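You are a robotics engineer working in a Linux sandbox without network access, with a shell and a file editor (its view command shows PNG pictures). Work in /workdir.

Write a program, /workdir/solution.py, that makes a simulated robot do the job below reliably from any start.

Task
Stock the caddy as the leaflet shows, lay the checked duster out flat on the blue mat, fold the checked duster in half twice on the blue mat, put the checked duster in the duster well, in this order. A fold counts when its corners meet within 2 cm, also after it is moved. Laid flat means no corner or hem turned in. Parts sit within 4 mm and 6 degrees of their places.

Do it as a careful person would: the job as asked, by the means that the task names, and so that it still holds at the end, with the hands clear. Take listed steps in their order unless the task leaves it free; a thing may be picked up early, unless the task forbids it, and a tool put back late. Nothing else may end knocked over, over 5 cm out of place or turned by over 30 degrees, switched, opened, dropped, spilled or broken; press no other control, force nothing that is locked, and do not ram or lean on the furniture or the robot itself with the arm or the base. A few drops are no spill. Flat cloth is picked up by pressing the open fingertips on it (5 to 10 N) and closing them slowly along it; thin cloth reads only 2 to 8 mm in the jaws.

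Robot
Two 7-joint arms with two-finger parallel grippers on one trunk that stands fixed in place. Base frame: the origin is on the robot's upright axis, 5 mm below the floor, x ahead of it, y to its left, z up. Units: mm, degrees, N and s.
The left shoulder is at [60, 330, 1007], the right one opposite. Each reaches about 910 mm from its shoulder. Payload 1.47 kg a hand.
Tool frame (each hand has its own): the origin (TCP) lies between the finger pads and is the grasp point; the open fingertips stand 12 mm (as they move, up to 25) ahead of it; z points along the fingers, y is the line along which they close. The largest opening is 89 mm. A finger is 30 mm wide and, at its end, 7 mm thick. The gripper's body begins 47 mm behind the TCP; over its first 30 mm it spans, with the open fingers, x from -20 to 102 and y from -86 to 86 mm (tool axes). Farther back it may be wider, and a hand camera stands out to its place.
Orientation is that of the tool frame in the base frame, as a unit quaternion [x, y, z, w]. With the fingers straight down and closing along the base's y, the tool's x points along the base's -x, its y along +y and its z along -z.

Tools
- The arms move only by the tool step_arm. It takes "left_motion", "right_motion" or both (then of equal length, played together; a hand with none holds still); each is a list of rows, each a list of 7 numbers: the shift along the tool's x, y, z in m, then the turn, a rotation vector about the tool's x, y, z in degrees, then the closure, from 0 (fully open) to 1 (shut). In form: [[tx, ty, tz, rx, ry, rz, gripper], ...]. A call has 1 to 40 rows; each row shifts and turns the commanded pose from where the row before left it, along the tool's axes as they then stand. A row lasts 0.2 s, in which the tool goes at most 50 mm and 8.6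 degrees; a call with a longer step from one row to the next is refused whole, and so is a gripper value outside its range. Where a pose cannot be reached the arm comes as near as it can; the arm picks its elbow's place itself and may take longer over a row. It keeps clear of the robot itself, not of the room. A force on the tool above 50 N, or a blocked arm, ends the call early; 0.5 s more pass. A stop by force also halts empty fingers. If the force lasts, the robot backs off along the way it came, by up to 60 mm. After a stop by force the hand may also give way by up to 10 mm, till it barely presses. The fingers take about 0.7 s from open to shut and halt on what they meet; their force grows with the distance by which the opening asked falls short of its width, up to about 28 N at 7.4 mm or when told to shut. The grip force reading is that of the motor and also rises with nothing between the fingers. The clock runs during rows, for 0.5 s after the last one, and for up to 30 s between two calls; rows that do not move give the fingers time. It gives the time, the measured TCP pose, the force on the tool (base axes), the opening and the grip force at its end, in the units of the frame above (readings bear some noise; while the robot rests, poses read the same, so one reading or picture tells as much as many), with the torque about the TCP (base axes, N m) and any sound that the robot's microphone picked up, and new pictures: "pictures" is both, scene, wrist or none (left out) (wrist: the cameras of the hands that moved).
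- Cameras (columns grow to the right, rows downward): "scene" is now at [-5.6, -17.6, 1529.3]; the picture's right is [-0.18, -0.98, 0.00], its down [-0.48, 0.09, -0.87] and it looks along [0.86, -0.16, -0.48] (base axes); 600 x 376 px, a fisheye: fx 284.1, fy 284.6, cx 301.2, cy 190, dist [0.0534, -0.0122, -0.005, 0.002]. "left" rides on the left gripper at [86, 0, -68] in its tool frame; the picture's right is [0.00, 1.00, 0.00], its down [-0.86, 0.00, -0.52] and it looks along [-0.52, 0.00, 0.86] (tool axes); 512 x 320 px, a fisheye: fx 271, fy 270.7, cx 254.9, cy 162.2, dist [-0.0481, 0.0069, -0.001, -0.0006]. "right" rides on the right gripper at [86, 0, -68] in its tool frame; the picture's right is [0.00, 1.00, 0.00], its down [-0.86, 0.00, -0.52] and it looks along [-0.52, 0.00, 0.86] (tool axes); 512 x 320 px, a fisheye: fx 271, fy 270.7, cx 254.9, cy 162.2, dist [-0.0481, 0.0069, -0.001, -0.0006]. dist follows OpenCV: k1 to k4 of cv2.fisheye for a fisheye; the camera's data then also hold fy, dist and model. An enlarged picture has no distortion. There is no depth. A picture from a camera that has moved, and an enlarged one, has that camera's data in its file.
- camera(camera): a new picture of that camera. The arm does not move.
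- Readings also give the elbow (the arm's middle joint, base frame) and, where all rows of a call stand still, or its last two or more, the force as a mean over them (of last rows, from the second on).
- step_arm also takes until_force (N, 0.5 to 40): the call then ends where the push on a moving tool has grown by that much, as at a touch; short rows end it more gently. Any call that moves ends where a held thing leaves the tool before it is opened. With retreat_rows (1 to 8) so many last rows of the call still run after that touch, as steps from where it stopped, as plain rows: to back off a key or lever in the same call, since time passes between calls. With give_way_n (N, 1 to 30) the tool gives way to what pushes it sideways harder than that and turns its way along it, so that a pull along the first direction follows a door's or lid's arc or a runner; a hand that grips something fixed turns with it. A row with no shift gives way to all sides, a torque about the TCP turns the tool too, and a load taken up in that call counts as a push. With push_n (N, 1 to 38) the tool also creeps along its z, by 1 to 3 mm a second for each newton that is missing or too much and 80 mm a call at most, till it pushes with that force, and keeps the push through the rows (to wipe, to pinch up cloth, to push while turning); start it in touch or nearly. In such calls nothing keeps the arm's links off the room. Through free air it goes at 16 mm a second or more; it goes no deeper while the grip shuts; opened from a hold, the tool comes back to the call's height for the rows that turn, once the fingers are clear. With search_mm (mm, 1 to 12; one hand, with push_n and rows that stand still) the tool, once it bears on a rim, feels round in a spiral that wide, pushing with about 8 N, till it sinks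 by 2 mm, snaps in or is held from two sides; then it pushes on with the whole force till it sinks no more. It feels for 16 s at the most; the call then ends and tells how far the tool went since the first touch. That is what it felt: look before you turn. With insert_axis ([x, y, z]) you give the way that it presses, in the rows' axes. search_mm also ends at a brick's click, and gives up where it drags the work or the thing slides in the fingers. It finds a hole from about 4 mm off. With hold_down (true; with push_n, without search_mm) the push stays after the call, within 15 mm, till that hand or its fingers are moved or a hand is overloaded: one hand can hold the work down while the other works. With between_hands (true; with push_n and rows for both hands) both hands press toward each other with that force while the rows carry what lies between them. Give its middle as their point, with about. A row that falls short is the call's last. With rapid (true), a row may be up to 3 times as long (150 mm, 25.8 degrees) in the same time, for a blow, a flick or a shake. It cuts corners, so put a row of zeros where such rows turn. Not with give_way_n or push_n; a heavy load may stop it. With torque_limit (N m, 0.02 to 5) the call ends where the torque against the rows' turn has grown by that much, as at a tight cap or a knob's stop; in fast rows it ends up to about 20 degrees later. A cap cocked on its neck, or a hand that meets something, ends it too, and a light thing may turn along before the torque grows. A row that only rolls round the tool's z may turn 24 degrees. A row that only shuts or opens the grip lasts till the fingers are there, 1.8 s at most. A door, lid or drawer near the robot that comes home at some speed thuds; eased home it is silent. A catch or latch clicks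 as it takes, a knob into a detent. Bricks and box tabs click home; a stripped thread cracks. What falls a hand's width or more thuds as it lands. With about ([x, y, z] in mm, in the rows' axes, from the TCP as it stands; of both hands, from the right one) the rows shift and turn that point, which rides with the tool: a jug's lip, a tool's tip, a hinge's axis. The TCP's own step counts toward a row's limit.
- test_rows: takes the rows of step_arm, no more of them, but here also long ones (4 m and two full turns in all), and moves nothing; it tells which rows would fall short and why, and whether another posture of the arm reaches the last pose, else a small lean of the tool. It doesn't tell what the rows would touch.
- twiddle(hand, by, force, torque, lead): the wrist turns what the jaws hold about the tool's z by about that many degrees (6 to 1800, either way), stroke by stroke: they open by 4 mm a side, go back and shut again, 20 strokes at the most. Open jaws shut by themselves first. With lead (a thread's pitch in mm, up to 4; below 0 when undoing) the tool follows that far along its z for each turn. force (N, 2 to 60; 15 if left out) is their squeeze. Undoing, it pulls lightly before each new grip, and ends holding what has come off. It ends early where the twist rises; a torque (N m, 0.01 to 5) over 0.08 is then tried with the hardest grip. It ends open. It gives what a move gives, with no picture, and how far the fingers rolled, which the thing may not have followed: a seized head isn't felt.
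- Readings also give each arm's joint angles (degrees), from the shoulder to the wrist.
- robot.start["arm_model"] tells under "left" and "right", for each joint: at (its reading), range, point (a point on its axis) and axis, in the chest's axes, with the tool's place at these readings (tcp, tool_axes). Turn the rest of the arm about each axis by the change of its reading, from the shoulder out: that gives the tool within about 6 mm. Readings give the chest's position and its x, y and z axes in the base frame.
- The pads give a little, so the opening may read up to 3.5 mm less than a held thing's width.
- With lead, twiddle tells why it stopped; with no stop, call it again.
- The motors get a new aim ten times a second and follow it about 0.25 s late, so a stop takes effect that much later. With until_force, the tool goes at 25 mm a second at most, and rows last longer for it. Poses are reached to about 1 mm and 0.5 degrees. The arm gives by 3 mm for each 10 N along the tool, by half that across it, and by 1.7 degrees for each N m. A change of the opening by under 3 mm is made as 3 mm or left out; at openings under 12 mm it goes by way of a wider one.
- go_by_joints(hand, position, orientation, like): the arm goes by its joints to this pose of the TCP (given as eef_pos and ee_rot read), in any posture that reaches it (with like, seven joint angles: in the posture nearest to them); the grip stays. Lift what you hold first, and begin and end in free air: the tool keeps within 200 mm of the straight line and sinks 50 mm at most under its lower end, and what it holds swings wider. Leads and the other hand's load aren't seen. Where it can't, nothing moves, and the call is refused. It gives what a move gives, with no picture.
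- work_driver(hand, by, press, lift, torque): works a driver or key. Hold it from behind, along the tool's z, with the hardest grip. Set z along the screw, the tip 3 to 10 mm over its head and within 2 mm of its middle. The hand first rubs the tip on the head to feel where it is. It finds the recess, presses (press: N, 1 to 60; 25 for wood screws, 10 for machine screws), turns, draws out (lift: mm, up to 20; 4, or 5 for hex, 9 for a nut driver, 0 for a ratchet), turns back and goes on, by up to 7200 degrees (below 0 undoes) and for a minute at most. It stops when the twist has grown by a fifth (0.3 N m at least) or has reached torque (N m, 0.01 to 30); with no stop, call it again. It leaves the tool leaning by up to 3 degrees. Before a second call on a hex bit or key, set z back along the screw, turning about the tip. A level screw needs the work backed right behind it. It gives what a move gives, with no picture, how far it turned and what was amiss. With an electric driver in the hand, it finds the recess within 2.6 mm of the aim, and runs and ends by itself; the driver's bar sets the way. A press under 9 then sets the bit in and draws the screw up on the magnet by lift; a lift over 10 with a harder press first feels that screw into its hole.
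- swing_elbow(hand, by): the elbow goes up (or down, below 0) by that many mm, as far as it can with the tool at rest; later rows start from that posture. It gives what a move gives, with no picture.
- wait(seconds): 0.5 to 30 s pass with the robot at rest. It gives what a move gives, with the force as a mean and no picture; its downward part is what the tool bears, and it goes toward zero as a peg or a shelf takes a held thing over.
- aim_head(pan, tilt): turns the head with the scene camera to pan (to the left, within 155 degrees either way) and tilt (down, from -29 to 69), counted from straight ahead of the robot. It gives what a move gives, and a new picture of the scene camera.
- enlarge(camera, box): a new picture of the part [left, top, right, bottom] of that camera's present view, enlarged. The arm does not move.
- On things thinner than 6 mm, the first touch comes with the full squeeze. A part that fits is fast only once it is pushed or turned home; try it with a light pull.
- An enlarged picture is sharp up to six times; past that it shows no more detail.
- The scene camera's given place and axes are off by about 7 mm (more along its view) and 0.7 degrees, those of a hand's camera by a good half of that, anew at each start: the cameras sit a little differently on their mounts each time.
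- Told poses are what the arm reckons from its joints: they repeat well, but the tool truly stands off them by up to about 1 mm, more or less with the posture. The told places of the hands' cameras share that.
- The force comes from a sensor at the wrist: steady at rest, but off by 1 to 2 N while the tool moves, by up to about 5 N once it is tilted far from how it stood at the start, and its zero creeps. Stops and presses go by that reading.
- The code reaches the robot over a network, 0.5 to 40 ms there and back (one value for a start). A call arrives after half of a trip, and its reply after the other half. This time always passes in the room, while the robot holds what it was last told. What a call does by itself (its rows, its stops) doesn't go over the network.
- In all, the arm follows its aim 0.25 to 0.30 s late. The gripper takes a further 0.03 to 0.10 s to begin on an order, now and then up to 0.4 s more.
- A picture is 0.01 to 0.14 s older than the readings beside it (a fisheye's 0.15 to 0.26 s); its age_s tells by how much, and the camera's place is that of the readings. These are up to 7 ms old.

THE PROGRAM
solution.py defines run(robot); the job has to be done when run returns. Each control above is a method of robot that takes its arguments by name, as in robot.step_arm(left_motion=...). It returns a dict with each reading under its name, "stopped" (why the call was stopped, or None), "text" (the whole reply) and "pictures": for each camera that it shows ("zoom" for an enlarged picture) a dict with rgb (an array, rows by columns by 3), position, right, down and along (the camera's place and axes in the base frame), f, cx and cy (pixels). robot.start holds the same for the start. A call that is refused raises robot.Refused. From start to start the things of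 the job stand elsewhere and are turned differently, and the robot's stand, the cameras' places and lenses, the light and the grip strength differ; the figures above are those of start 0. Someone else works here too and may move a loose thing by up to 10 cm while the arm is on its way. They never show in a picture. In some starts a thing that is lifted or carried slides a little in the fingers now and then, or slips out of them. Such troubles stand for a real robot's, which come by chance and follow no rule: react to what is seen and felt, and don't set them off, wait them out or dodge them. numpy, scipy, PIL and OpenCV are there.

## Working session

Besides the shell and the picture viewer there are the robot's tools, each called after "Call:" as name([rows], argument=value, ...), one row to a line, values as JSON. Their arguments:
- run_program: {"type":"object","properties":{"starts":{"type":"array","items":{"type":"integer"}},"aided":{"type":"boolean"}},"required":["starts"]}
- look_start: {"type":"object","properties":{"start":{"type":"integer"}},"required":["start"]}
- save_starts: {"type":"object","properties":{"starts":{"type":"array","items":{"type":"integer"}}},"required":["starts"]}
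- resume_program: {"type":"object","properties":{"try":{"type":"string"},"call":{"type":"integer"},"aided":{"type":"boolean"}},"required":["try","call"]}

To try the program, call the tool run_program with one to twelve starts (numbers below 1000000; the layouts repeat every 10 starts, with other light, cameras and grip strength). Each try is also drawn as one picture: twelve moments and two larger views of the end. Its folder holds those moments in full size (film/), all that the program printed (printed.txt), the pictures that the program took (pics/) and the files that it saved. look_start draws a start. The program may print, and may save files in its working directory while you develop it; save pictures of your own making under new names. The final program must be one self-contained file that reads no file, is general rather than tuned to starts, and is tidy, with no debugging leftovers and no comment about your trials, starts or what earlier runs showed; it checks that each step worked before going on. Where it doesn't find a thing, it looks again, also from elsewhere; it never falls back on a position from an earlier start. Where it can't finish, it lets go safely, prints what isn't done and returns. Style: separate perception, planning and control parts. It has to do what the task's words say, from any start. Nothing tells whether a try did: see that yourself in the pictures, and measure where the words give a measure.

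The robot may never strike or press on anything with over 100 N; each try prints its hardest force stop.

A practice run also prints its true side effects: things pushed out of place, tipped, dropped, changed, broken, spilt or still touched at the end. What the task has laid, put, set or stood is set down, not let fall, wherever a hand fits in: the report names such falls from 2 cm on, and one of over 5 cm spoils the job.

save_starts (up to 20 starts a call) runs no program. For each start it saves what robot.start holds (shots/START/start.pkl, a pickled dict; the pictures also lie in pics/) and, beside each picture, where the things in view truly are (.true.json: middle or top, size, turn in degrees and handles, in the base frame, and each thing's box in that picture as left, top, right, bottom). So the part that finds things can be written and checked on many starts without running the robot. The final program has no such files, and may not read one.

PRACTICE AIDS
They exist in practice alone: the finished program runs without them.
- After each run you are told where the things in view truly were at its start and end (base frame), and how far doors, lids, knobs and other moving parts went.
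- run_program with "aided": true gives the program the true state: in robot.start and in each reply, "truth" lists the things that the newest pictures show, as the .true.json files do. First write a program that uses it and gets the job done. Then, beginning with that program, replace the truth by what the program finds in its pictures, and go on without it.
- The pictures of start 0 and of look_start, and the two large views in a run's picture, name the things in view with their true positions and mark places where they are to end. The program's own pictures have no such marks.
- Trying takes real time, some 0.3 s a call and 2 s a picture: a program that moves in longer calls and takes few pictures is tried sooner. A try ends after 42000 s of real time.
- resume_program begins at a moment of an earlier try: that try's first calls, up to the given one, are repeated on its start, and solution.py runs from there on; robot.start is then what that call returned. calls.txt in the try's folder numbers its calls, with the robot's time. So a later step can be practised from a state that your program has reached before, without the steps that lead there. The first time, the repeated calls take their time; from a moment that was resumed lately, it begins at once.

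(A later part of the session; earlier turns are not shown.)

```bash
cd /workdir && cat src/p8_control.py src/p90_site.py src/p92_stock.py
```

```text
# ======================================================================================
# Control: arms and cameras
# ======================================================================================

ROW_TIME, ROWS_PER_CALL, ROW_TURN = 0.2, 40, 8.0


def closure_for(opening):
    return float(np.clip(1 - opening / MAX_OPENING, 0, 1))


def as_path(poses):
    return poses if isinstance(poses, list) else [poses]


class Arms:
    """Moves the hands through tool poses given in the base frame."""

    def __init__(self, robot):
        self.robot, self.state = robot, dict(robot.start)
        self.closure = {hand: 1.0 if self.state[f"{hand}_grip_force"] > 5 else closure_for(self.opening(hand))
                        for hand in HANDS}
        self.aims = {}

    def pose(self, hand):
        return Pose(self.state[f"{hand}_eef_pos"], Rotation.from_quat(self.state[f"{hand}_ee_rot"]).as_matrix())

    def opening(self, hand):
        return float(self.state[f"{hand}_opening"])

    def force(self, hand):
        return vec(*self.state[f"{hand}_ft_force"])

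    def shape(self, hand):
        return [box.placed(self.pose(hand)) for box in hand_boxes(self.opening(hand))]

    def coordinates(self, hand):
        """Where the next rows begin: under a load that bends the arm, this is its last aim and not its reading."""
        roll = self.state[f"{hand}_joint angles"][6] * (1 if hand == "left" else -1)
        return tool_coordinates(hand, self.aims.pop(hand, self.pose(hand)), roll)

    def play(self, rows, **options):
        """Runs rows for one hand or both; gives the reason if they were stopped."""
        for first in range(0, max(map(len, rows.values())), ROWS_PER_CALL):
            motions = {f"{hand}_motion": np.array(r[first:first + ROWS_PER_CALL], float).tolist()
                       for hand, r in rows.items()}
            self.state.update(self.robot.step_arm(**motions, **options))
            if self.state["stopped"]:
                if "as much as was asked" not in self.state["stopped"]: log("   STOPPED:", self.state["stopped"][:150], [self.force(h) for h in rows])  # DEV
                return self.state["stopped"]
        return None

    def rows_along(self, paths, speed):
        """Rows that lead the hands through their waypoints in step with each other."""
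        knots = {hand: np.array([self.coordinates(hand), *(tool_coordinates(hand, pose) for pose in path)])
                 for hand, path in paths.items()}
        legs = np.array([np.diff(k, axis=0) for k in knots.values()])
        lengths = np.maximum(norm(legs[..., :3]) / (speed * ROW_TIME),
                             (np.abs(legs[..., 3]) + norm(legs[..., 4:])) / ROW_TURN).max(0)
        times = np.r_[0, np.cumsum(lengths + 1e-6)]
        ticks = np.linspace(0, times[-1], int(np.ceil(times[-1])) + 1)
        rows = {}
        for hand, knot in knots.items():
            poses = [tool_pose(c[:3], c[3], c[4:]) for c in np.array([np.interp(ticks, times, k) for k in knot.T]).T]
            steps = [a.inverse() * b for a, b in zip(poses, poses[1:])]
            rows[hand] = [[*s.p / 1000, *Rotation.from_matrix(s.R).as_rotvec(degrees=True), self.closure[hand]]
                          for s in steps]
        return rows

    def still(self, hand, count):
        return [[0] * 6 + [self.closure[hand]]] * count

    def move(self, paths, speed=230, settle=2, loaded=False):
        """Moves through free air; each hand is given a pose or a list of them, and leans where it must."""
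        paths = {hand: [within_reach(hand, pose) for pose in as_path(path)] for hand, path in paths.items()}
        rows = self.rows_along(paths, speed)
        stopped = self.play({hand: r + self.still(hand, settle) for hand, r in rows.items()})
        if stopped:
            raise Trouble(f"a move was {stopped}")
        for hand, path in paths.items():
            miss, twist = norm(self.pose(hand).p - path[-1].p), angle_between(self.pose(hand).R, path[-1].R)
            if miss > 3 + 9 * loaded or twist > 1.5 + loaded: log("   off", hand, tool_coordinates(hand, path[-1]), miss, twist, spare_reach(hand, path[-1]), self.state[f"{hand}_joint angles"], [l for l in self.state["text"].split("\n") if not l.startswith(("left_", "right_", "time", "chest", "head")) and "allow a turn" not in l][:2])  # DEV
            if miss > 25 or twist > 8:
                raise Trouble(f"the {hand} hand fell short of its aim")
            if loaded:
                self.aims[hand] = path[-1]

    def travel(self, paths, settle=2):
        """Moves hands that are not tied to each other, in an order that keeps the arms apart."""
        paths = {hand: as_path(path) for hand, path in paths.items()}
        for group in moving_order({hand: self.pose(hand) for hand in HANDS}, paths):
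            self.move({hand: paths[hand] for hand in group}, settle=settle)

    def park(self, poses):
        """Moves to these poses, high over the table, and there restores a posture that has drifted."""
        for attempt in range(2):
            try:
                self.travel(poses)
            except Trouble:
                if attempt:
                    raise
            for hand, pose in poses.items():
                joints = self.state[f"{hand}_joint angles"]
                if joints[1] < 0 or abs(joints[2]) > 30 or joints[5] < 0:
                    self.restore(hand, pose)
            if all(norm(self.pose(hand).p - pose.p) < 25 for hand, pose in poses.items()):
                return

    def restore(self, hand, pose):
        before = self.state[f"{hand}_joint angles"]  # DEV
        with contextlib.suppress(self.robot.Refused):
            self.state.update(self.robot.go_by_joints(hand=hand, position=pose.p.tolist(), like=PARKED_JOINTS,
                                                      orientation=Rotation.from_matrix(pose.R).as_quat().tolist()))
        log("   restore", hand, np.round(before), np.round(self.state[f"{hand}_joint angles"]), self.state["stopped"])  # DEV

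    def touch(self, hand, path, force, speed=25):
        """Moves slowly toward a pose, or through a list of them, until the hand meets this force; tells whether it did."""
        return bool(self.play(self.rows_along({hand: as_path(path)}, speed), until_force=force))

    def grip(self, openings, rows=1):
        """Sets the openings of the hands, spread over so many rows."""
        ramps = {hand: np.linspace(self.closure[hand], closure_for(width), rows + 1)[1:]
                 for hand, width in openings.items()}
        self.closure.update({hand: ramp[-1] for hand, ramp in ramps.items()})
        return self.play({hand: [[0] * 6 + [c] for c in ramp] for hand, ramp in ramps.items()})

    def lift(self, hands, height, speed):
        """Raises the hands from where they are, whatever they hold."""
        if hands:
            paths = {hand: [within_reach(hand, self.pose(hand).shifted(height * UP))] for hand in hands}
            self.play(self.rows_along(paths, speed))

    def press_and_shut(self, shifts, force):
        """Presses the fingertips down and closes them slowly, while each hand moves by its shift."""
        count, rows = 1 + int(max(map(self.opening, shifts)) / 3.5), {}
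        for hand, shift in shifts.items():
            step = self.pose(hand).R.T @ shift / count / 1000
            rows[hand] = self.still(hand, 4) + [[*step, 0, 0, 0, c] for c in np.linspace(self.closure[hand], 1, count + 1)[1:]]
            self.closure[hand] = 1.0
            rows[hand] += self.still(hand, 2)
        down = unit(-sum(self.pose(hand).R[2] for hand in shifts))
        return self.play(rows, push_n=force, insert_axis=down.tolist())


class Cameras:
    """Takes enlarged pictures and keeps what is known of each camera's mounting error and colour cast."""

    def __init__(self, robot, arms):
        self.robot, self.arms = robot, arms
        self.mounts = {name: np.zeros(6) for name in ("scene", *HANDS)}
        self.whites, self.lenses, self.places = {}, {}, {}
        for hand in HANDS:
            picture = robot.start["pictures"].get(hand) or robot.camera(camera=hand)["pictures"][hand]
            self.lenses[hand], self.places[hand] = picture, arms.pose(hand).inverse() * told_pose(picture)

    def aim_head(self, pan, tilt):
        self.lenses["scene"] = self.robot.aim_head(pan=pan, tilt=tilt)["pictures"]["scene"]
        self.places["scene"] = told_pose(self.lenses["scene"])

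    def look(self, name, target, radius):
        """An enlarged view of what lies within radius of target."""
        lens = self.lenses[name]
        local = (self.arms.pose(name) * self.places[name] if name in HANDS else self.places[name]).local(target)
        size = vec(*lens["rgb"].shape[1::-1])
        half = np.clip(lens["f"] * np.arctan2(radius, norm(local)), size[0] / 12, size[1] / 2)
        middle = np.clip(fisheye_pixel(lens, local), half, size - half)
        box = [int(round(v)) for v in (*(middle - half), *(middle + half))]
        picture = self.robot.enlarge(camera=name, box=box)["pictures"]["zoom"]
        view = View(picture, self.mounts[name], screens=[box for hand in HANDS for box in self.arms.shape(hand)])
        view.balance(self.whites.setdefault(name, white_point(view)))
        keep_view(name, picture, view, self)  # DEV
        return view


# ======================================================================================
# The job: finding the workplace
# ======================================================================================

WORK_AHEAD = vec(700, 150, 755)


class Site:
    """The robot with its workplace: where the caddy and the mat are, and how the cameras sit."""

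    def __init__(self, robot):
        self.arms = Arms(robot)
        self.cameras = Cameras(robot, self.arms)
        self.caddy = self.mat = None
        self.parts = {}

    def obstacles(self, without=None):
        """The boxes of the caddy, its board and the parts as last seen."""
        return ([box.placed(self.caddy) for box in CADDY + BOARD]
                + [part.box(pose) for part, pose in self.parts.items() if part is not without])

    def relief(self, more=(), without=None, margin=4):
        return Relief(self.mat, [*self.obstacles(without), *more], margin)

    def follow_caddy(self, view):
        """Takes note if the caddy has been shifted."""
        hidden_by = [part.box(pose) for part, pose in self.parts.items()]
        frame, support = fit_model(view, self.caddy, CADDY_RIMS, (5, 3, 2), (10, 10, 0.01, 2), hidden_by)
        log("caddy", frame.p - self.caddy.p, frame.yaw - self.caddy.yaw, support)  # DEV
        if support < 0.5:
            guess = match_model(view, CADDY_MODEL, self.caddy, (290, 400), (0,), range(-30, 31, 2))
            frame, support = fit_model(view, guess, CADDY_RIMS, (8, 5, 3, 2), (30, 30, 0.01, 5), hidden_by)
        if support > 0.5 and norm(frame(CADDY[0].corners()) - self.caddy(CADDY[0].corners())).max() > 1.5:
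            self.caddy = frame

    def survey(self):
        self.arms.park(PARKED)
        for pan, tilt in ((8, 48), (25, 44), (-12, 44)):
            self.cameras.aim_head(pan, tilt)
            view = self.cameras.look("scene", turn_z(pan - 8) @ WORK_AHEAD, 650)
            around, yaws = Pose(WORK_AHEAD), range(-20, 21, 2)
            self.caddy = match_model(view, CADDY_MODEL, around, (400, 800), (0,), yaws)
            self.mat = match_model(view, MAT_MODEL, around.shifted(TABLE_LEVEL * UP), (400, 900), (0,), yaws)
            if self.calibrate_hands() and self.calibrate_head():
                return
        raise Trouble("the caddy and the mat were not found")

    def calibrate_hands(self):
        """The left camera looks at the caddy and the right one at the mat, each from four sides."""
        frames = {"left": self.caddy * Pose([0, 130, 0]), "right": self.mat * Pose([0, 0, 65])}
        views = {hand: [] for hand in HANDS}
        for at, yaw, lean in (((-70, -30, 200), -80, (10, -12)), ((-180, 0, 210), 0, (58, 0)),
                              ((-70, 30, 200), 80, (10, 12)), ((-60, 0, 200), 0, (25, 0))):
            self.arms.move({hand: within_reach(hand, frames[hand] * tool_pose(at, yaw, lean)) for hand in HANDS},
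                           settle=3)
            for hand in HANDS:
                views[hand].append(self.cameras.look(hand, frames[hand].p, 300))
        supports = self.fit_hands(views)
        log("hands", supports, self.cameras.mounts, off_truth(self.caddy, "duster well"), off_truth(self.mat, "blue mat"))  # DEV
        self.arms.park(PARKED)
        return min(supports) > 0.55

    def fit_hands(self, views):
        mounts = self.cameras.mounts
        mounts["left"], self.caddy, first = calibrate(views["left"], CADDY_MODEL, self.caddy, 24)
        level = Pose([*self.mat.p[:2], self.caddy.p[2] + TABLE_LEVEL], self.mat.R)
        mounts["right"], self.mat, second = calibrate(views["right"], MAT_MODEL, level, 0)
        return first, second

    def calibrate_head(self):
        """Finds the head camera's mounting error from the caddy and the mat, whose places are known by now."""
        views = [self.cameras.look("scene", self.caddy([0, 70, 0]), 270), self.cameras.look("scene", self.mat.p, 320)]
        self.cameras.mounts["scene"], support = fit_mount(views, (CADDY_MODEL, MAT_MODEL), (self.caddy, self.mat))
        log("head", support, self.cameras.mounts["scene"])  # DEV
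        return support > 0.55


# ======================================================================================
# The job: stocking the caddy
# ======================================================================================

OVER_ALL_PARTS, SQUEEZE = 160, 5
TILE_PLACES = (70, -230, 370, -500)


class Stocker:
    """Brings each part to its seat."""

    def __init__(self, site):
        self.site, self.arms, self.cameras = site, site.arms, site.cameras
        self.tiles, self.seen_in = {}, {}

    def stock(self):
        for _ in range(4 * len(PARTS)):
            self.take_stock()
            if not self.missing():
                return
            try:
                self.bring(self.missing()[0])
            except Trouble:
                log("TROUBLE", traceback.format_exc().splitlines()[-1])  # DEV
                self.let_go()
        raise Trouble("not in the caddy: " + ", ".join(part.name for part in self.missing()))

    def missing(self):
        poses = self.site.parts
        return [part for part in PARTS if part not in poses or not part.is_seated(poses[part], self.site.caddy)]

    def tile(self, y):
        if y not in self.tiles:
            DEV["tag"] = "tile"  # DEV
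            self.tiles[y] = self.cameras.look("scene", self.site.caddy([-60, y, 20]), 280)
        return self.tiles[y]

    def take_stock(self):
        """Looks from the head where the caddy and all parts are now."""
        site = self.site
        self.arms.park(PARKED)
        self.tiles.clear()
        site.follow_caddy(self.tile(TILE_PLACES[0]))
        for part in PARTS:
            best = 0.35, None
            for y in TILE_PLACES:
                score, pose = self.find(part, [self.tile(y)])
                if score > best[0]:
                    best, self.seen_in[part] = (score, pose), self.tile(y)
                if score > SURE:
                    break
            site.parts.pop(part, None)
            if best[1]:
                site.parts[part] = best[1]
            DEV.setdefault("scores", {})[part] = best[0]  # DEV
        log("STOCK", DEV["n"], off_truth(site.caddy, "duster well"), " ".join(f"{p.colour}:{DEV['scores'][p]:.2f}{'S' * (p not in self.missing())}/{part_error(p, site.parts.get(p))}" for p in PARTS))  # DEV

    def find(self, part, views):
        site = self.site
        hints = part.usual_poses(site.caddy) + [pose for known, pose in site.parts.items() if known is part]
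        return find_part(part, views, hints, site.relief(without=part, margin=0), site.obstacles(without=part))

    def bring(self, part):
        """Moves a part to its seat, or to where it can be gripped better."""
        if part not in self.site.parts:
            raise Trouble(f"the {part.name} is not to be seen")
        relief = self.site.relief(without=part, margin=0)
        transfer = self.inspect(part, relief)
        self.pick(transfer)
        ends = transfer.pick, transfer.place
        level = carrying_height(transfer.hand, part, transfer.grasp, ends, relief)
        self.arms.move({transfer.hand: [*(Pose(at_height(end.p, level), end.R) for end in ends),
                                        transfer.place.shifted(STRAIGHT_RISE * UP)]}, speed=110, settle=3)
        self.put(part, transfer, relief)

    def inspect(self, part, relief):
        """Looks at the part from close above, and plans its transfer from that and the head's view together."""
        site = self.site
        draft = plan_stocking(part, site.parts[part], site.caddy, relief)
        hand, place = draft.hand, site.parts[part].p
        self.arms.closure[hand] = 0.0
        above = tool_pose(at_height(place, site.caddy.p[2] + OVER_ALL_PARTS), tool_coordinates(hand, draft.pick)[3])
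        self.arms.travel({hand: [above.shifted(50 * UP), above]}, settle=3)
        DEV["tag"] = "above"  # DEV
        score, pose = self.find(part, [self.seen_in[part], self.cameras.look(hand, place, 110)])
        log("inspect", DEV["n"], part.name, score, part_error(part, pose, True))  # DEV
        if score < LIKELY:
            raise Trouble(f"the {part.name} is not where it was")
        site.parts[part] = pose
        transfer = plan_stocking(part, pose, site.caddy, relief)
        if transfer.hand != hand:
            self.arms.park(PARKED)
        return transfer

    def pick(self, transfer):
        arms, hand, pose, width = self.arms, transfer.hand, transfer.pick, transfer.grasp.width
        log("pick", hand, width, transfer.grasp.tool([0, 0, fingertip_lead(width)]), tool_coordinates(hand, pose)[3:], tool_coordinates(hand, transfer.place)[3:], self.site.caddy.local(transfer.goal.p))  # DEV
        arms.closure[hand] = closure_for(width + PICK_SLACK)
        arms.move({hand: Pose(at_height(pose.p, self.site.caddy.p[2] + OVER_ALL_PARTS), pose.R)})
        arms.touch(hand, [within_reach(hand, pose.shifted(rise * UP)) for rise in (STRAIGHT_RISE, 0)], 4)
        log("   at", arms.pose(hand).p - pose.p, angle_between(arms.pose(hand).R, pose.R), arms.force(hand))  # DEV
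        if norm(arms.pose(hand).p - pose.p) > 4:
            raise Trouble("something is in the fingers' way")
        arms.grip({hand: width - SQUEEZE}, rows=4)
        arms.move({hand: pose.shifted(STRAIGHT_RISE * UP)}, speed=45, settle=0)
        log("   held", arms.opening(hand), arms.state[f"{hand}_grip_force"], arms.force(hand))  # DEV
        if abs(arms.opening(hand) - width + 1) > 3:
            raise Trouble("the part is not between the fingers")

    def put(self, part, transfer, relief):
        """Sets the part down as it sits in the jaws by now; if it does not go home, it goes into the well."""
        arms, hand, width = self.arms, transfer.hand, transfer.grasp.width
        hold = transfer.grasp.tool.inverse()
        goal = transfer.place * hold
        for attempt in range(3):
            hold = self.check_hold(part, hand, hold)
            place = goal * hold.inverse()
            if not has_room(hand, place.shifted(2 * UP), width, RELEASE_SLACK, relief):
                break
            arms.move({hand: place.shifted(STRAIGHT_RISE * UP)}, speed=50, settle=0)
            if self.lower(hand, place, feel=attempt > 0):
                return self.release(hand)
            arms.move({hand: place.shifted(STRAIGHT_RISE * UP)}, speed=45, settle=3)
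        self.set_aside(hand, resting_place(hand, part, hold, width, self.site.caddy, relief))

    def check_hold(self, part, hand, hold):
        """The part's pose in the tool's frame: as presumed, unless the hand's camera shows that it has slid."""
        tool = self.arms.pose(hand)
        DEV["tag"] = "held"  # DEV
        score, seen = held_part(part, self.cameras.look(hand, tool(hold.p), 85), tool, hold, self.site.obstacles(part))
        foot = [0, 0, -part.size[2] / 2]
        log("   hold", DEV["n"], score, seen(foot) - hold(foot), angle_between(seen.R, hold.R), "true", part_error(part, tool * hold, True))  # DEV
        return seen if score > 0.4 and norm(part.box(seen).corners() - part.box(hold).corners()).max() > 3 else hold

    def lower(self, hand, place, feel):
        """Lowers the held part gently, and may feel for the opening; tells whether it got all the way down."""
        arms = self.arms
        arms.touch(hand, place.shifted(-UP), 5, speed=15)
        log("   lowered", arms.pose(hand).p - place.p, arms.force(hand), arms.state["stopped"] is not None)  # DEV
        if feel and arms.pose(hand).p[2] > place.p[2] + 4:
            arms.play({hand: arms.still(hand, 8)}, push_n=9, search_mm=4, insert_axis=(-arms.pose(hand).R[2]).tolist())
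            log("   felt", arms.pose(hand).p - place.p, arms.force(hand), arms.state["text"][:300])  # DEV
        return arms.pose(hand).p[2] <= place.p[2] + 4

    def set_aside(self, hand, place):
        level = self.site.caddy.p[2] + OVER_ALL_PARTS + 70
        self.arms.move({hand: [Pose(at_height(pose.p, level), pose.R) for pose in (self.arms.pose(hand), place)]}, speed=110)
        self.arms.touch(hand, within_reach(hand, place), 3)
        self.release(hand)

    def release(self, hand):
        arms = self.arms
        arms.grip({hand: arms.opening(hand) + RELEASE_SLACK + 1}, rows=3)
        arms.lift([hand], STRAIGHT_RISE, 45)
        arms.lift([hand], max(self.site.caddy.p[2] + OVER_ALL_PARTS + 20 - arms.pose(hand).p[2], 1), 150)

    def let_go(self):
        """Frees the hands after a mishap: what one still holds is put into the well."""
        arms = self.arms
        for hand in HANDS:
            if arms.opening(hand) > MAX_OPENING * (1 - arms.closure[hand]) + 1.5:
                with contextlib.suppress(Trouble):
                    self.set_aside(hand, tool_pose(self.site.caddy([0, 0, 25]), tool_coordinates(hand, arms.pose(hand))[3]))
            if arms.pose(hand).p[2] < self.site.caddy.p[2] + OVER_ALL_PARTS:
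                self.release(hand)
```

```bash
cd /workdir && cat src/dev.py exp/k1.py lib.py show.py; cat tmp/p.py tmp/pp.sh tmp/g.py
```

```text
# ---------------- DEV ONLY ----------------
import pickle, builtins, time, traceback, os
np.set_printoptions(precision=1, suppress=True, linewidth=200)
DEV = dict(truth={}, time=0.0, calls=0, n=0, log=None, all=[])
def _f(a):
    if isinstance(a, (float, np.floating)): return f"{a:.2f}"
    if isinstance(a, Pose): return f"<{a.p} yaw {a.yaw:.1f} z {a.R[:,2].round(2).tolist()}>"
    if isinstance(a, (list, tuple)): return "[" + " ".join(_f(x) for x in a) + "]"
    if isinstance(a, dict): return "{" + " ".join(f"{k}:{_f(x)}" for k, x in a.items()) + "}"
    return str(a)
def log(*a):
    if DEV["log"] is None: return builtins.print(*map(_f, a)) if DEV.get("echo") else None
    builtins.print(f"c{DEV['calls']} t{DEV['time']:.0f}", *map(_f, a), file=DEV["log"], flush=True)
class Spy:
    def __init__(self, robot):
        self.robot, self.start, self.Refused = robot, robot.start, robot.Refused
        DEV["log"] = open("log.txt", "w"); self.note(robot.start)
    def note(self, r):
        DEV["time"] = r.get("time", DEV["time"])
        if "left_elbow" in r:
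            with open("states.pkl", "ab") as f: pickle.dump(dict(call=DEV["calls"], **{k: v for k, v in r.items() if k.startswith(("left_", "right_"))}), f)
        if r.get("pictures") and r.get("truth"):
            DEV["all"] = r["truth"]
            for t in r["truth"]: DEV["truth"][t["name"]] = t
    def __getattr__(self, name):
        def call(**kw):
            r = getattr(self.robot, name)(**kw); DEV["calls"] += 1; self.note(r); return r
        return call
def keep_view(name, picture, view, cams):
    DEV["n"] += 1; view.number = DEV["n"]
    site = DEV.get("site")
    fr = {k: (f.p, f.R) for k, f in (("caddy", site.caddy), ("mat", site.mat)) if f is not None} if site else {}
    pic = dict(picture); pic["rgb"] = cv2.imencode(".png", picture["rgb"])[1]
    pickle.dump(dict(name=name, picture=pic, mount=cams.mounts[name], mounts=cams.mounts, white=cams.whites[name], truth=DEV["all"], call=DEV["calls"], tag=DEV.get("tag"),
                     hands={h: (cams.arms.pose(h).p, cams.arms.pose(h).R, cams.arms.opening(h)) for h in HANDS}, **fr), open(f"v{DEV['n']:03d}.pkl", "wb"))
def true_frame(name):
    t = DEV["truth"].get(name)
    return t and Pose(t["top"], turn_z(t["yaw"] + 90))
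def off_truth(frame, name):
    t = true_frame(name)
    return None if t is None else np.r_[frame.p - t.p, wrap(frame.yaw - t.yaw)]
def true_corners():
    t = DEV["truth"].get("checked duster")
    return None if t is None else np.array(t["own_corners"])
def guarded(main):
    def run(robot):
        try: main(Spy(robot))
        except Exception as e:
            log(traceback.format_exc()); builtins.print("EXC", repr(e)[:200])
    return run
def cloth_truth(mat):
    t = DEV["truth"].get("checked duster")
    return "" if t is None else str(mat.local(true_corners()).round().astype(int).tolist()).replace(" ", "") + f" open {t['lies_open']} top {int(t['top_z'] - mat.p[2])}"
def log_cloth(D, sheet):
    log("LOOK", sheet.view.number, f"share {sheet.share:.2f}", sheet.sides().round().astype(int), f"rag {sheet.raggedness():.0f}", "|", cloth_truth(D.mat))
def log_truth(D, tag):
    if not DEV["truth"]: return
    DEV["tag"] = tag; v = D.site.cameras.look("scene", D.mat.p if norm(D.arms.pose("left").p - D.site.caddy.p) > 150 else D.site.caddy.p, 300)
    log("  ", tag, v.number, cloth_truth(D.mat))
def spread_of(tag):
    K = true_corners(); d = norm(K[:, None] - K); M = DEV["site"].mat; L = M.local(K)
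    if tag == "F1":
        o = np.argsort(L[:, 1]); log("RESULT F1", (L[o[0]] - L[o[1]]).round(), (L[o[2]] - L[o[3]]).round(), round(d[o[0], o[1]]), round(d[o[2], o[3]]))
    else: log("RESULT", tag, round(d.max()), str((L - at_height(L.mean(0), L[:, 2].min())).round().astype(int).tolist()).replace(" ", ""))
def part_error(part, pose, full=False):
    T = [t for t in DEV["all"] if t["name"].split()[-1] == part.name.split()[-1]]
    if pose is None or not T: return "-"
    t = min(T, key=lambda t: norm(pose.p - t["centre"])); tilt = np.degrees(np.arccos(np.clip(pose.R[2, 2], -1, 1)))
    if full: return f"{pose.p - t['centre']} yaw {wrap(pose.yaw - t['yaw'] + 90, 180):.1f} tilt {tilt:.0f}/{t['tilt']}"
    return f"{norm(pose.p - t['centre']):.1f}" + (f"(t{tilt:.0f}/{t['tilt']})" if abs(tilt - t["tilt"]) > 3 else "")
def main(robot):
    site = DEV["site"] = Site(robot); site.survey(); S = Stocker(site)
    r = robot.test_rows(left_motion=[[0, 0, 0.1, 0, 0, 0, 0], [0.5, 0, 0, 0, 0, 0, 0]]); log({k: v for k, v in r.items() if k != "truth"})
    for k in range(9):
        S.take_stock()
        if not S.missing(): break
        try: S.bring(S.missing()[0])
        except Trouble as e: log("TROUBLE", e); S.let_go()
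run = guarded(main)
import glob,pickle,time,sys
for _f in sorted(glob.glob('/workdir/src/p[0-9]*.py'))+['/workdir/src/dev.py']: exec(compile(open(_f).read(),_f,'exec'))
from mont import mont
DEV['echo']=True
np.set_printoptions(precision=2,suppress=True,linewidth=170)
def load(s): return pickle.load(open(f'/workdir/runs/008_start{s}/views.pkl','rb'))
def tr(S,n): return [t for t in S['truth'] if t['name']==n]
def lv(f,n=None):
    """load a kept view: returns View with .d (dict), .caddy, .mat"""
    if n is not None: f=f'/workdir/runs/{f}/v{n:03d}.pkl'
    d=pickle.load(open(f,'rb')); p=d['picture']; p['rgb']=cv2.imdecode(p['rgb'],1)
    v=View(p,d['mount'],d['white'],[b.placed(Pose(a,R)) for a,R,o in d['hands'].values() for b in hand_boxes(o)])
    v.d=d; v.caddy=Pose(*d['caddy']) if 'caddy' in d else None; v.mat=Pose(*d['mat']) if 'mat' in d else None; v.img=p['rgb']; v.file=f
    return v
def draw_rims(v,frame,rims,img=None,col=(255,0,255)):
    img=v.img.copy() if img is None else img
    for r in rims:
        for u in v.project(frame(r.points()[0])): cv2.circle(img,(int(u[0]*8),int(u[1]*8)),8,col,-1,cv2.LINE_AA,3)
    return img
def grey(a): return np.dstack([np.clip(a*255,0,255).astype(np.uint8)]*3)
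def tf(v,name):
    t=[t for t in v.d['truth'] if t['name']==name]
    return Pose(t[0]['top'],turn_z(t[0]['yaw']+90)) if t else None
def tk(v):
    t=[t for t in v.d['truth'] if t['name']=='checked duster']
    return np.array(t[0]['own_corners']) if t else np.zeros((0,3))
def draw_sil(S,K=(),lines=False,tips=None):
    im=grey(.4+S.lines*8) if lines else np.clip(S.rgb*200/max(1,np.percentile(S.rgb,98)),0,255).astype(np.uint8)
    px=lambda p:tuple(int(round(a)) for a in S.pixels_at(p))
    for t in S.tips() if tips is None else tips:
        for d in (t.onward,t.backward): cv2.line(im,px(t.p),px(t.p+30*d),(255,0,255),1,cv2.LINE_AA)
        cv2.putText(im,f'{t.trueness:.2f}',px(t.p-22*t.inward+[4,-16,0]),0,.5,(255,255,255),1)
    for k in K: cv2.circle(im,px(S.view.on_level(S.view.project(k),S.frame.p[2])),5,(0,255,0),1)
    return im[70:520,70:590]
def sil(v): return Silhouette(v, v.mat * Pose([-6, -4, 0]), MAT_SIZE / 2 + [7, 10])
def draw_sil(S,K=()):
    im=np.clip(S.rgb*210/max(1,np.percentile(S.rgb,98)),0,255).astype(np.uint8).copy()
    cv2.polylines(im,[S.pixels_at(S.outline).round().astype(np.int32)],True,(255,0,255),1)
    for k in K: cv2.circle(im,tuple(S.pixels_at(k).round().astype(int).tolist()),3,(0,255,0),-1)
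    return im[::-1,::-1].copy()
def states(run):
    out=[]
    with open(f'/workdir/runs/{run}/states.pkl','rb') as f:
        while True:
            try: out.append(pickle.load(f))
            except EOFError: return out
def bright(im,size=None):
    im=np.clip(im*min(2.5,210/np.percentile(im,98)),0,255).astype(np.uint8)
    return im if size is None else cv2.resize(im,size,interpolation=cv2.INTER_AREA)
def draw_part(v,part,pose,size=150,half=75,poses=()):
    im=bright(v.img).copy(); u=v.project(pose.p); h=half*v.scale_at(pose.p)
    M=np.array([[size/2/h,0,size/2-u[0]*size/2/h],[0,size/2/h,size/2-u[1]*size/2/h]]); im=cv2.warpAffine(im,M,(size,size))
    for P,c in zip((pose,*poses),((0,255,0),(255,0,255))):
        for q in v.project(P(part.contour(P.local(v.pose.p))[0]))@M[:,:2].T+M[:,2]: cv2.circle(im,tuple((q*8).astype(int).tolist()),4,c,-1,cv2.LINE_AA,3)
    return im
"""show.py run_glob scale tags... : montage of kept views (rows = runs)"""
import sys,glob,pickle,cv2,numpy as np
from mont import mont
pat,scale,tags=sys.argv[1],float(sys.argv[2]),sys.argv[3:]
cols=None
if tags and tags[0].startswith('cols='): cols=int(tags.pop(0)[5:])
rows=[]
for r in sorted(glob.glob('/workdir/runs/'+pat)):
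    row=[]
    for f in sorted(glob.glob(r+'/v[0-9]*.pkl')):
        d=pickle.load(open(f,'rb')); n=int(f[-7:-4])
        if (not tags and d['tag']) or d['tag'] in tags or str(n) in tags or any('-' in t and t[0].isdigit() and int(t.split('-')[0])<=n<=int(t.split('-')[1]) for t in tags):
            im=cv2.imdecode(d['picture']['rgb'],1); im=cv2.resize(im,(int(600*scale),)*2,interpolation=cv2.INTER_AREA)
            im=np.clip(im*min(2.0,200/np.percentile(im,98)),0,255).astype(np.uint8)
            cv2.putText(im,f"{r.split('start')[-1]}:{n} {d['tag']}",(2,12),0,.42,(255,0,255),1); row.append(im)
    if row: rows.append(row)
if cols: mont(sum(rows,[]),'/workdir/tmp/a.png',cols)
else:
    n=max(map(len,rows)); mont(sum([r+[r[0]*0]*(n-len(r)) for r in rows],[]),'/workdir/tmp/a.png',n)
import sys; sys.path.insert(0,'/workdir')
from lib import *
def draw_part(v,part,pose,size=150,half=75):
    im=bright(v.img).copy(); k=3; u=v.project(pose.p); h=half*v.scale_at(pose.p)
    M=np.array([[size/2/h,0,size/2-u[0]*size/2/h],[0,size/2/h,size/2-u[1]*size/2/h]]); im=cv2.warpAffine(im,M,(size,size))
    for q in v.project(pose(part.contour(pose.local(v.pose.p))[0]))@M[:,:2].T+M[:,2]: cv2.circle(im,tuple((q*8).astype(int).tolist()),4,(0,255,0),-1,cv2.LINE_AA,3)
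    return im
if __name__=='__main__':
  ims=[]
  for s in sys.argv[1:]:
    vs=[lv(f'010_start{s}',n) for n in (12,13,14)]; caddy=vs[0].caddy; t=time.time()
    truth=[t for v in vs for t in v.d['truth'] if 'tilt' in t]
    others=[b.placed(caddy) for b in CADDY+BOARD]; ground=Relief(vs[0].mat,others,0)
    out=f'{s} '
    for part in PARTS:
        res=[(*search_part(part,[v],ground,others),v) for v in vs]
        sc,pose,v=max(res,key=lambda r:r[0])
        T=min(truth,key=lambda t:norm(pose.p-t['centre']))
        out+=f"| {part.name[:5]} {sc:.2f} ({max([0]+[a for a,b,_ in res if b is not None and norm(b.p-pose.p)>30]):.2f}) e{norm(pose.p-T['centre']):.1f} t{np.degrees(np.arccos(pose.R[2,2])):.0f}/{T['tilt']} "
        ims.append(draw_part(v,part,pose))
    print(out,round(time.time()-t),flush=True)
  n=len(ims)//6; mont([ims[6*i+j] for j in range(6) for i in range(n)],f'tmp/p{sys.argv[1]}.png',n)
cd /workdir; (OMP_NUM_THREADS=1 python3 tmp/p.py 11 12 13 15 > tmp/o1 &  OMP_NUM_THREADS=1 python3 tmp/p.py 16 17 18 19 > tmp/o2; wait); cat tmp/o1 tmp/o2; python3 -c "
import cv2,numpy as np
cv2.imwrite('/workdir/tmp/a.png',np.hstack([cv2.imread('/workdir/tmp/p11.png'),cv2.imread('/workdir/tmp/p16.png')]))"
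import sys; sys.path.insert(0,'/workdir')
from lib import *
L=[(747,172,761,1),(735,260,763,0),(730,128,749,2),(715,366,751,4)]
for part in PARTS[3:]:
    t=time.time(); print(part.name,len(grasps_of(part)[0]),round(time.time()-t,2))
def go(part,local,caddy,mat,others,tag):
    t=time.time(); pose=caddy*local; relief=Relief(mat,[b.placed(caddy) for b in CADDY+BOARD]+others,0); out=f'{tag:14}'
    for k in range(4):
        try: T=plan_stocking(part,pose,caddy,relief)
        except Trouble as e: out+=' FAIL'; break
        c=lambda p:tool_coordinates(T.hand,p)[3:].round().astype(int).tolist()
        out+=f" | {T.hand[0]} w{T.grasp.width:.0f} tip{T.grasp.tool([0,0,fingertip_lead(T.grasp.width)]).round().astype(int).tolist()} g{T.grasp.cost:.0f} {c(T.pick)}>{c(T.place)} h{carrying_height(T.hand,part,T.grasp,(T.pick,T.place),relief)-T.place.p[2]:.0f}".replace(', ',',')
        pose=T.goal
        if norm(pose.p-part.seat(caddy).p)<1: break
    print(out,f'{time.time()-t:.1f}s')
for l in [L[int(a)] for a in sys.argv[1:]]:
    caddy=Pose(l[:3],turn_z(l[3])); mat=caddy*Pose([-32,-429,-16]); print(l)
    home=[Pose([-172.5,y,37.5]) for y in (103,279,15,191)]+[Pose([-165,-110,13],turn_z(60)),Pose([-20,-155,47])]
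    oth=lambda i:[p.box(p.seat(caddy) if j<i else caddy*home[j]) for j,p in enumerate(PARTS) if j!=i]
    for i,part in enumerate(PARTS): go(part,home[i],caddy,mat,oth(i),part.name)
    for yaw in (0,60,120,180,240,300): go(PARTS[2],Pose([-103,-237,-4],turn_z(yaw)@turn([0,90,0])),caddy,mat,oth(2),f'flat {yaw}')
    go(PARTS[1],Pose([-200,376,-4],turn_z(121)@turn([0,90,0])),caddy,mat,oth(1),'pink9')
    go(PARTS[0],Pose([-200,376,13],turn([90,0,0])),caddy,mat,oth(0),'side')
    go(PARTS[0],Pose([-200,376,26.5],turn([180,0,0])),caddy,mat,oth(0),'upside')
    go(PARTS[4],home[4]*Pose(R=turn([90,0,0])),caddy,mat,oth(4),'rub side')
    go(PARTS[4],home[4]*Pose(R=turn([180,0,0])),caddy,mat,oth(4),'rub upside')
    for yaw in (0,90,180): go(PARTS[5],Pose([-60,-260,-8],turn_z(yaw)@turn([0,90,0])),caddy,mat,oth(5),f'rod {yaw}')
```

```bash
cd /workdir && for s in 38 39; do echo == $s; cut -c1-200 runs/036_start$s/log.txt | grep -v "^c[0-9]* t[0-9]* caddy" | sed -n 3,70p; done
```

```text
== 38
c17 t29 hands [0.97 0.90] {scene:[0. 0. 0. 0. 0. 0.] left:[-1.7 -3.  -5.  -0.1 -0.1 -0.5] right:[ 1.9  2.8 -0.1 -0.1 -0.3  0.3]} [ 2.6 -0.2 -0.   0.2] [-0.   0.  -0.  -0.3]
c19 t37    restore left [-161.  -31.  108.   74.   30.   95.  -47.] [-29.  16.  -0.  75.   0.  89. -29.] None
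c20 t39    restore right [ 19.  26. -66.  76.  24.  92. -44.] [-28.  15.  -0.  77.   0.  89. -28.] None
c22 t39 head 0.91 [12.7  6.8 -3.9  0.5  0.2 -0.4]
c23 t39 {stopped:None text:left hand would fall short: row 2 (row 2: the arm is stretched; short by 357.0 mm and 0.0 degrees; no clear posture reaches the last pose from here) left hand would fall sho
c27 t41 STOCK 14 [ 0.7 -0.2 -0.  -0.3] blue:0.87/0.8 pink:0.93/0.8 yellow:0.91/0.3 white:0.89/1.1 wood:0.94/0.6 red:0.81/0.4
c29 t56 inspect 15 blue carton 0.89 [ 0.2  0.1 -0.8] yaw 0.4 tilt 0/0
c29 t56 pick left 58.00 [ 2.4  0.  12.1] [ 0.4 12.1  0.1] [-0.3 12.  -0.1] [ 76.  214.5  42.5]
c31 t62    at [ 0.6 -0.1 -0.9] 0.15 [-0.3 -0.5 -0.1]
c33 t67    held 57.90 16.80 [-0.4  0.  -1.2]
c35 t71    hold 16 0.99 [-0.6  0.2 -1.3] 0.10 true [ 0.5  0.1 -1.4] yaw 0.1 tilt 0/0
c37 t75    lowered [-0.2  0.1 -0.1] [-0.4 -0.4 -0.9] False
c43 t82 STOCK 18 [ 0.7 -0.2 -0.  -0.3] blue:0.86S/0.9 pink:0.91/0.6 yellow:0.95/0.4 white:0.90/1.0 wood:0.96/0.6 red:0.79/0.4
c45 t88 inspect 19 pink carton 0.92 [ 0.1  0.4 -1. ] yaw 0.2 tilt 0/0
c45 t88 pick left 58.00 [ 0.   0.  12.1] [ 0.2 -0.3  0. ] [-0.3 -0.   0. ] [ 24.  214.5  42.5]
c47 t94    at [ 0.1  0.4 -1. ] 0.23 [ 0.1  0.1 -0.1]
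c49 t98    held 57.90 16.40 [-0.2 -0.1 -1. ]
c51 t101    hold 20 0.93 [-0.   0.2 -2. ] 0.34 true [-0.  -0.1 -2.1] yaw 0.5 tilt 0/0
c53 t106    lowered [ 0.   0.1 -2.1] [-0.1 -0.3 -1.2] False
c61 t113 STOCK 24 [ 0.7 -0.2 -0.  -0.3] blue:0.55S/1.0 pink:0.84S/1.3 yellow:0.96/0.5 white:0.92/0.7 wood:0.96/0.5 red:0.79/0.3
c63 t126 inspect 25 yellow carton 0.83 [-0.2  0.1  0.2] yaw -47.3 tilt 90/90
c63 t126 pick right 58.00 [0. 0. 0.] [-108.2   11.4   34.3] [89.7  0.3 54. ] [-0.  15.  42.5]
c65 t136    at [ 0.4  0.5 -0.5] 0.33 [0.1 0.2 0. ]
c67 t140    held 57.90 16.30 [ 0.1 -0.2 -0.8]
c69 t148    hold 26 0.93 [-1.  -0.2 -0.2] 0.24 true [ 0.4  0.  -0.4] yaw -0.5 tilt 0/0
c71 t152    lowered [ 0.3  0.1 -0.6] [-0.5  0.3  1. ] False
c76 t163    restore right [-53.  17.  31.  76.  -9.  90. -23.] [-28.  15.  -0.  76.   0.  89. -28.] None
c80 t163 STOCK 30 [ 0.7 -0.2 -0.  -0.3] blue:0.88S/1.0 pink:0.82S/1.4 yellow:0.67/17.7(t77/0) white:0.90/0.9 wood:0.96/0.6 red:0.81/0.3
c82 t175 inspect 31 yellow carton 0.54 [ 0.4 -0.2  0.1] yaw 0.5 tilt 0/0
c82 t175 TROUBLE the yellow carton is not where it was
c87 t181 STOCK 35 [ 0.7 -0.2 -0.  -0.3] blue:0.88S/1.0 pink:0.83S/1.2 yellow:0.74/17.5(t77/0) white:0.91/0.9 wood:0.94/0.6 red:0.79/0.4
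c89 t192 inspect 36 yellow carton 0.54 [ 0.5 -0.3 -0.1] yaw 0.5 tilt 0/0
c89 t192 TROUBLE the yellow carton is not where it was
c94 t198 STOCK 40 [ 0.7 -0.2 -0.  -0.3] blue:0.88S/1.0 pink:0.82S/1.3 yellow:0.75/17.6(t77/0) white:0.90/0.9 wood:0.94/0.6 red:0.80/0.5
c96 t209 inspect 41 yellow carton 0.56 [-0.4 -1.1  8.2] yaw 4.1 tilt 75/0
c96 t209 pick left 24.00 [ 0.   9.7 18.2] [ 4.9 27.5 -0.8] [ 89.7  -0.2 -48. ] [-28.  214.5  42.5]
c98 t218    at [-0.7 -0.4 -0.2] 0.19 [-1.2 -0.1  0. ]
c100 t221    held 24.00 16.10 [-1.  0. -1.]
c102 t227    hold 42 0.63 [20.9 -0.2 -5.8] 10.27 true [0.7 6.6 3.5] yaw 1.1 tilt 0/75
c104 t232    lowered [ 0.7 -0.2 -1. ] [ 0.   1.1 -0.6] False
c112 t240 STOCK 46 [ 0.7 -0.2 -0.  -0.3] blue:0.90S/0.9 pink:0.45S/0.9 yellow:0.41/676.3(t102/115) white:0.91/0.9 wood:0.95/0.6 red:0.79/0.4
c114 t257 inspect 47 yellow carton 0.35 [  31.3 -751.1  -27.7] yaw 45.7 tilt 87/115
c114 t257 TROUBLE the yellow carton is not where it was
c119 t264 STOCK 51 [ 0.7 -0.2 -0.  -0.3] blue:0.90S/1.0 pink:0.45S/1.4 yellow:0.52/676.0(t102/115) white:0.91/1.0 wood:0.96/0.5 red:0.81/0.3
c121 t280 inspect 52 yellow carton 0.36 [ 132.  -661.4   -9. ] yaw 6.2 tilt 1/0
c121 t280 TROUBLE the yellow carton is not where it was
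c129 t291 STOCK 56 [ 0.7 -0.2 -0.  -0.3] blue:0.90S/1.1 pink:0.45S/0.9 yellow:0.49/676.0(t102/115) white:0.90/1.0 wood:0.97/0.5 red:0.79/0.3
c131 t308 inspect 57 yellow carton 0.34 [  30.8 -749.7  -29.6] yaw 45.8 tilt 87/115
c131 t308 TROUBLE the yellow carton is not where it was
== 39
c18 t33    restore right [  8.  20. -48.  76.  15.  90. -38.] [-28.  15.   0.  76.  -0.  89. -28.] None
c20 t33 head 0.89 [-3.8  0.1  4.2  0.3 -0.1 -0.3]
c21 t33 {stopped:None text:left hand would fall short: row 2 (row 2: the arm is stretched; short by 356.0 mm and 0.0 degrees; no clear posture reaches the last pose from here) left hand would fall sho
c26 t34 STOCK 15 [ 0.4 -0.2 -0.9  0.4] blue:0.95/1.6 pink:0.99/1.0 yellow:0.98/1.8 white:0.88/1.6 wood:0.56/8.1(t1/15) red:0.84/1.0
c28 t50 inspect 16 blue carton 0.92 [-0.1 -0.1 -1.2] yaw 0.8 tilt 0/0
c28 t50 pick left 58.00 [ 2.4  0.  12.1] [ 4.8 18.1  1.6] [ 4.4 17.9  1.4] [ 76.  214.5  42.5]
c30 t57    at [-0.5  1.   0.3] 0.30 [ 0.1 -0.2  0. ]
c32 t61    held 58.00 16.30 [ 0.1  0.  -1. ]
c34 t65    hold 17 0.97 [0.3 0.  0.6] 0.10 true [-1.  -0.8 -0.8] yaw 0.2 tilt 0/0
c36 t69    lowered [-0.5 -0.3  0.6] [-0.3 -0.7  2. ] False
c44 t76 STOCK 21 [ 0.4 -0.2 -0.9  0.4] blue:0.95S/1.5 pink:1.00/1.0 yellow:0.99/2.0 white:0.88/1.7 wood:0.70/4.1(t1/15) red:0.85/1.0
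c46 t88 inspect 22 pink carton 0.99 [ 0.2 -0.  -1.4] yaw -26.2 tilt 90/90
c46 t88 pick left 58.00 [-2.4  0.   6.1] [-55.  31. -44.] [139.4  27.3 -23.4] [ 0.  15.  42.5]
c48 t98    at [ 1.  -0.7  0.3] 0.28 [0.3 0.3 0.6]
c50 t102    held 58.00 16.30 [ 0.1  0.7 -0.7]
c52 t110    hold 23 1.00 [ 0.8  0.  -1.2] 3.26 true [ 0.6 -1.4 -1.1] yaw 0.1 tilt 0/1
c54 t114    lowered [-0.   0.8  2.1] [0.6 0.3 3.3] False
c62 t124 STOCK 27 [ 0.4 -0.2 -0.9  0.4] blue:0.95S/1.5 pink:0.77/1.6 yellow:0.98/2.0 white:0.87/1.7 wood:0.72/4.0(t2/15) red:0.84/1.0
c64 t135 inspect 28 pink carton 0.92 [-0.3 -0.2 -1.2] yaw -0.2 tilt 0/0
c64 t135 pick left 58.00 [ 2.4  0.  12.1] [-41.2   9.   -7.7] [ 4.4 12.   0.9] [ 24.  214.5  42.5]
c66 t141    at [-0.3  0.6 -1.1] 0.41 [0.2 0.1 0.3]
c68 t145    held 58.00 16.60 [ 0.6  0.4 -1.1]
c70 t148    hold 29 0.97 [-0.2  0.6  0.8] 0.28 true [-0.4 -0.2 -0.7] yaw 0.2 tilt 0/1
c72 t152    lowered [0.5 0.3 0.6] [-0.2  0.1  0.4] False
c80 t158 STOCK 33 [ 0.4 -0.2 -0.9  0.4] blue:0.60S/1.5 pink:0.92S/1.6 yellow:0.99/2.1 white:0.88/1.7 wood:0.73/3.8(t3/15) red:0.85/1.0
c82 t172 inspect 34 yellow carton 0.94 [ 0.3 -0.3 -1.1] yaw 0.6 tilt 0/0
c82 t172 pick left 58.00 [ 0.   0.  12.1] [ 4.6 -0.2  0.1] [ 4.4 -0.  -0. ] [-28.  214.5  42.5]
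c84 t177    at [ 0.3  0.  -1.5] 0.16 [0.1 0.5 0.3]
c86 t181    held 58.00 16.70 [ 0.   0.7 -0.7]
c88 t185    hold 35 0.75 [2.9 0.  3.5] 4.06 true [-0.3 -0.5  4.1] yaw -0.5 tilt 0/0
c90 t188    lowered [ 0.6  0.2 23.5] [ 0.3  0.1 -0.1] True
c92 t189    hold 36 0.71 [0.3 0.3 1.7] 1.15 true [-0.3  0.4  0.4] yaw 0.1 tilt 0/4
c94 t193    lowered [-0.2 -0.4 23.3] [0.2 0.2 0.7] True
c95 t210    felt [-1.2  1.4 21.2] [-2.5 -4.9  8.2] time: 209.9
left_eef_pos: [672.5, 579.2, 849.6]
left_ee_rot: [0.999, 0.042, -0.034, 0.006]
left_ft_force: [-2.5, -4.9, 8.2]
left_mean force: [0.92, 0.68, 7.18]
left_ft_torque: [-0.24, 0.24, 0.05]
left_opening: 58.0
left_grip_force: 16.4
left_joint angles: [-29.8, 49.9, 13.7, 63.1, -11.6, 72.1, -11.8
c96 t212    off left [673.7 577.8 868.4   4.4  -4.   -0.3] 7.68 0.61 26.86 [-29.30 49.20 13.20 62.10 -12.10 73.60 -12.00] []
c97 t212    hold 37 0.86 [-4.2  0.1 -0.9] 4.28 true [-0.2 -0.7 -2.2] yaw -0.6 tilt 1/6
c99 t216    lowered [0.3 0.3 0.1] [-0.3  0.6  2.8] False
c107 t222 STOCK 41 [ 0.4 -0.2 -0.9  0.4] blue:0.92S/1.6 pink:0.63S/1.6 yellow:0.96S/1.5 white:0.88/1.7 wood:0.73/3.7(t3/15) red:0.85/1.0
c109 t234 inspect 42 white carton 0.89 [-0.  -0.6 -1.2] yaw 0.8 tilt 0/0
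c109 t234 pick left 58.00 [ 0.   0.  12.1] [ 4.8 -0.1 -0.1] [ 4.4 -0.  -0. ] [-80.  214.5  42.5]
c111 t239    at [-0.9  0.3  0.8] 0.14 [ 0.6  0.4 -0.1]
c113 t243    held 58.00 15.80 [ 0.   0.4 -0.5]
c115 t245    hold 43 1.00 [0.8 0.2 1.4] 1.18 true [-0.8 -0.3  0.1] yaw 0.4 tilt 1/1
c117 t250    lowered [-0.5 -0.5  0.9] [0.  0.3 0.1] True
c125 t256 STOCK 47 [ 0.4 -0.2 -0.9  0.4] blue:0.90S/1.5 pink:0.95S/1.6 yellow:0.68S/1.6 white:0.90S/1.5 wood:0.74/3.8(t3/15) red:0.85/1.0
c127 t270 inspect 48 board rubber 0.72 [-1.4 -3.2  2.4] yaw -1.4 tilt 4/15
c127 t270 pick left 36.00 [7.9 0.  3.6] [24.7  2.8  2.6] [ 4.4 -0.  -0. ] [ 45.3 137.2  28. ]
c129 t279    at [-0.1 -0.1  0.8] 0.29 [0.1 0.  0.1]
c131 t282    held 38.10 22.30 [ 0.2  0.5 -0.8]
c131 t282 TROUBLE the part is not between the fingers
c138 t302 STOCK 49 [ 0.4 -0.2 -0.9  0.4] blue:0.92S/1.5 pink:0.95S/1.6 yellow:0.99S/1.6 white:0.92S/1.5 wood:0.91/1.0 red:0.85/1.0
c140 t307 inspect 50 board rubber 0.96 [-0.2 -0.4 -0.6] yaw -0.2 tilt 1/0
c140 t307 pick left 36.00 [7.9 0.  3.6] [24.8 -0.5  0.3] [ 4.4 -0.  -0. ] [ 45.3 137.2  28. ]
c142 t313    at [0.8 1.1 0.4] 0.22 [0.5 0.2 0. ]
c144 t317    held 36.00 16.50 [ 0.4  0.1 -0.5]
c146 t320    hold 51 0.95 [-1.2  0.2  0.4] 0.77 true [ 0.7 -0.4 -0.4] yaw 0.4 tilt 0/0
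c148 t324    lowered [ 0.1 -0.4 -1.2] [0.1 0.2 0.3] False
c153 t332 STOCK 52 [ 0.4 -0.2 -0.9  0.4] blue:0.90S/1.5 pink:0.92S/1.6 yellow:0.99S/1.6 white:0.92S/1.5 wood:0.94/1.0(t90/0) red:0.85/1.0
c153 t332 TROUBLE the board rubber cannot be gripped where it lies
c155 t341 STOCK 53 [ 0.4 -0.2 -0.9  0.4] blue:0.90S/1.5 pink:0.92S/1.6 yellow:0.99S/1.6 white:0.92S/1.5 wood:0.94/1.0(t90/0) red:0.85/1.0
```

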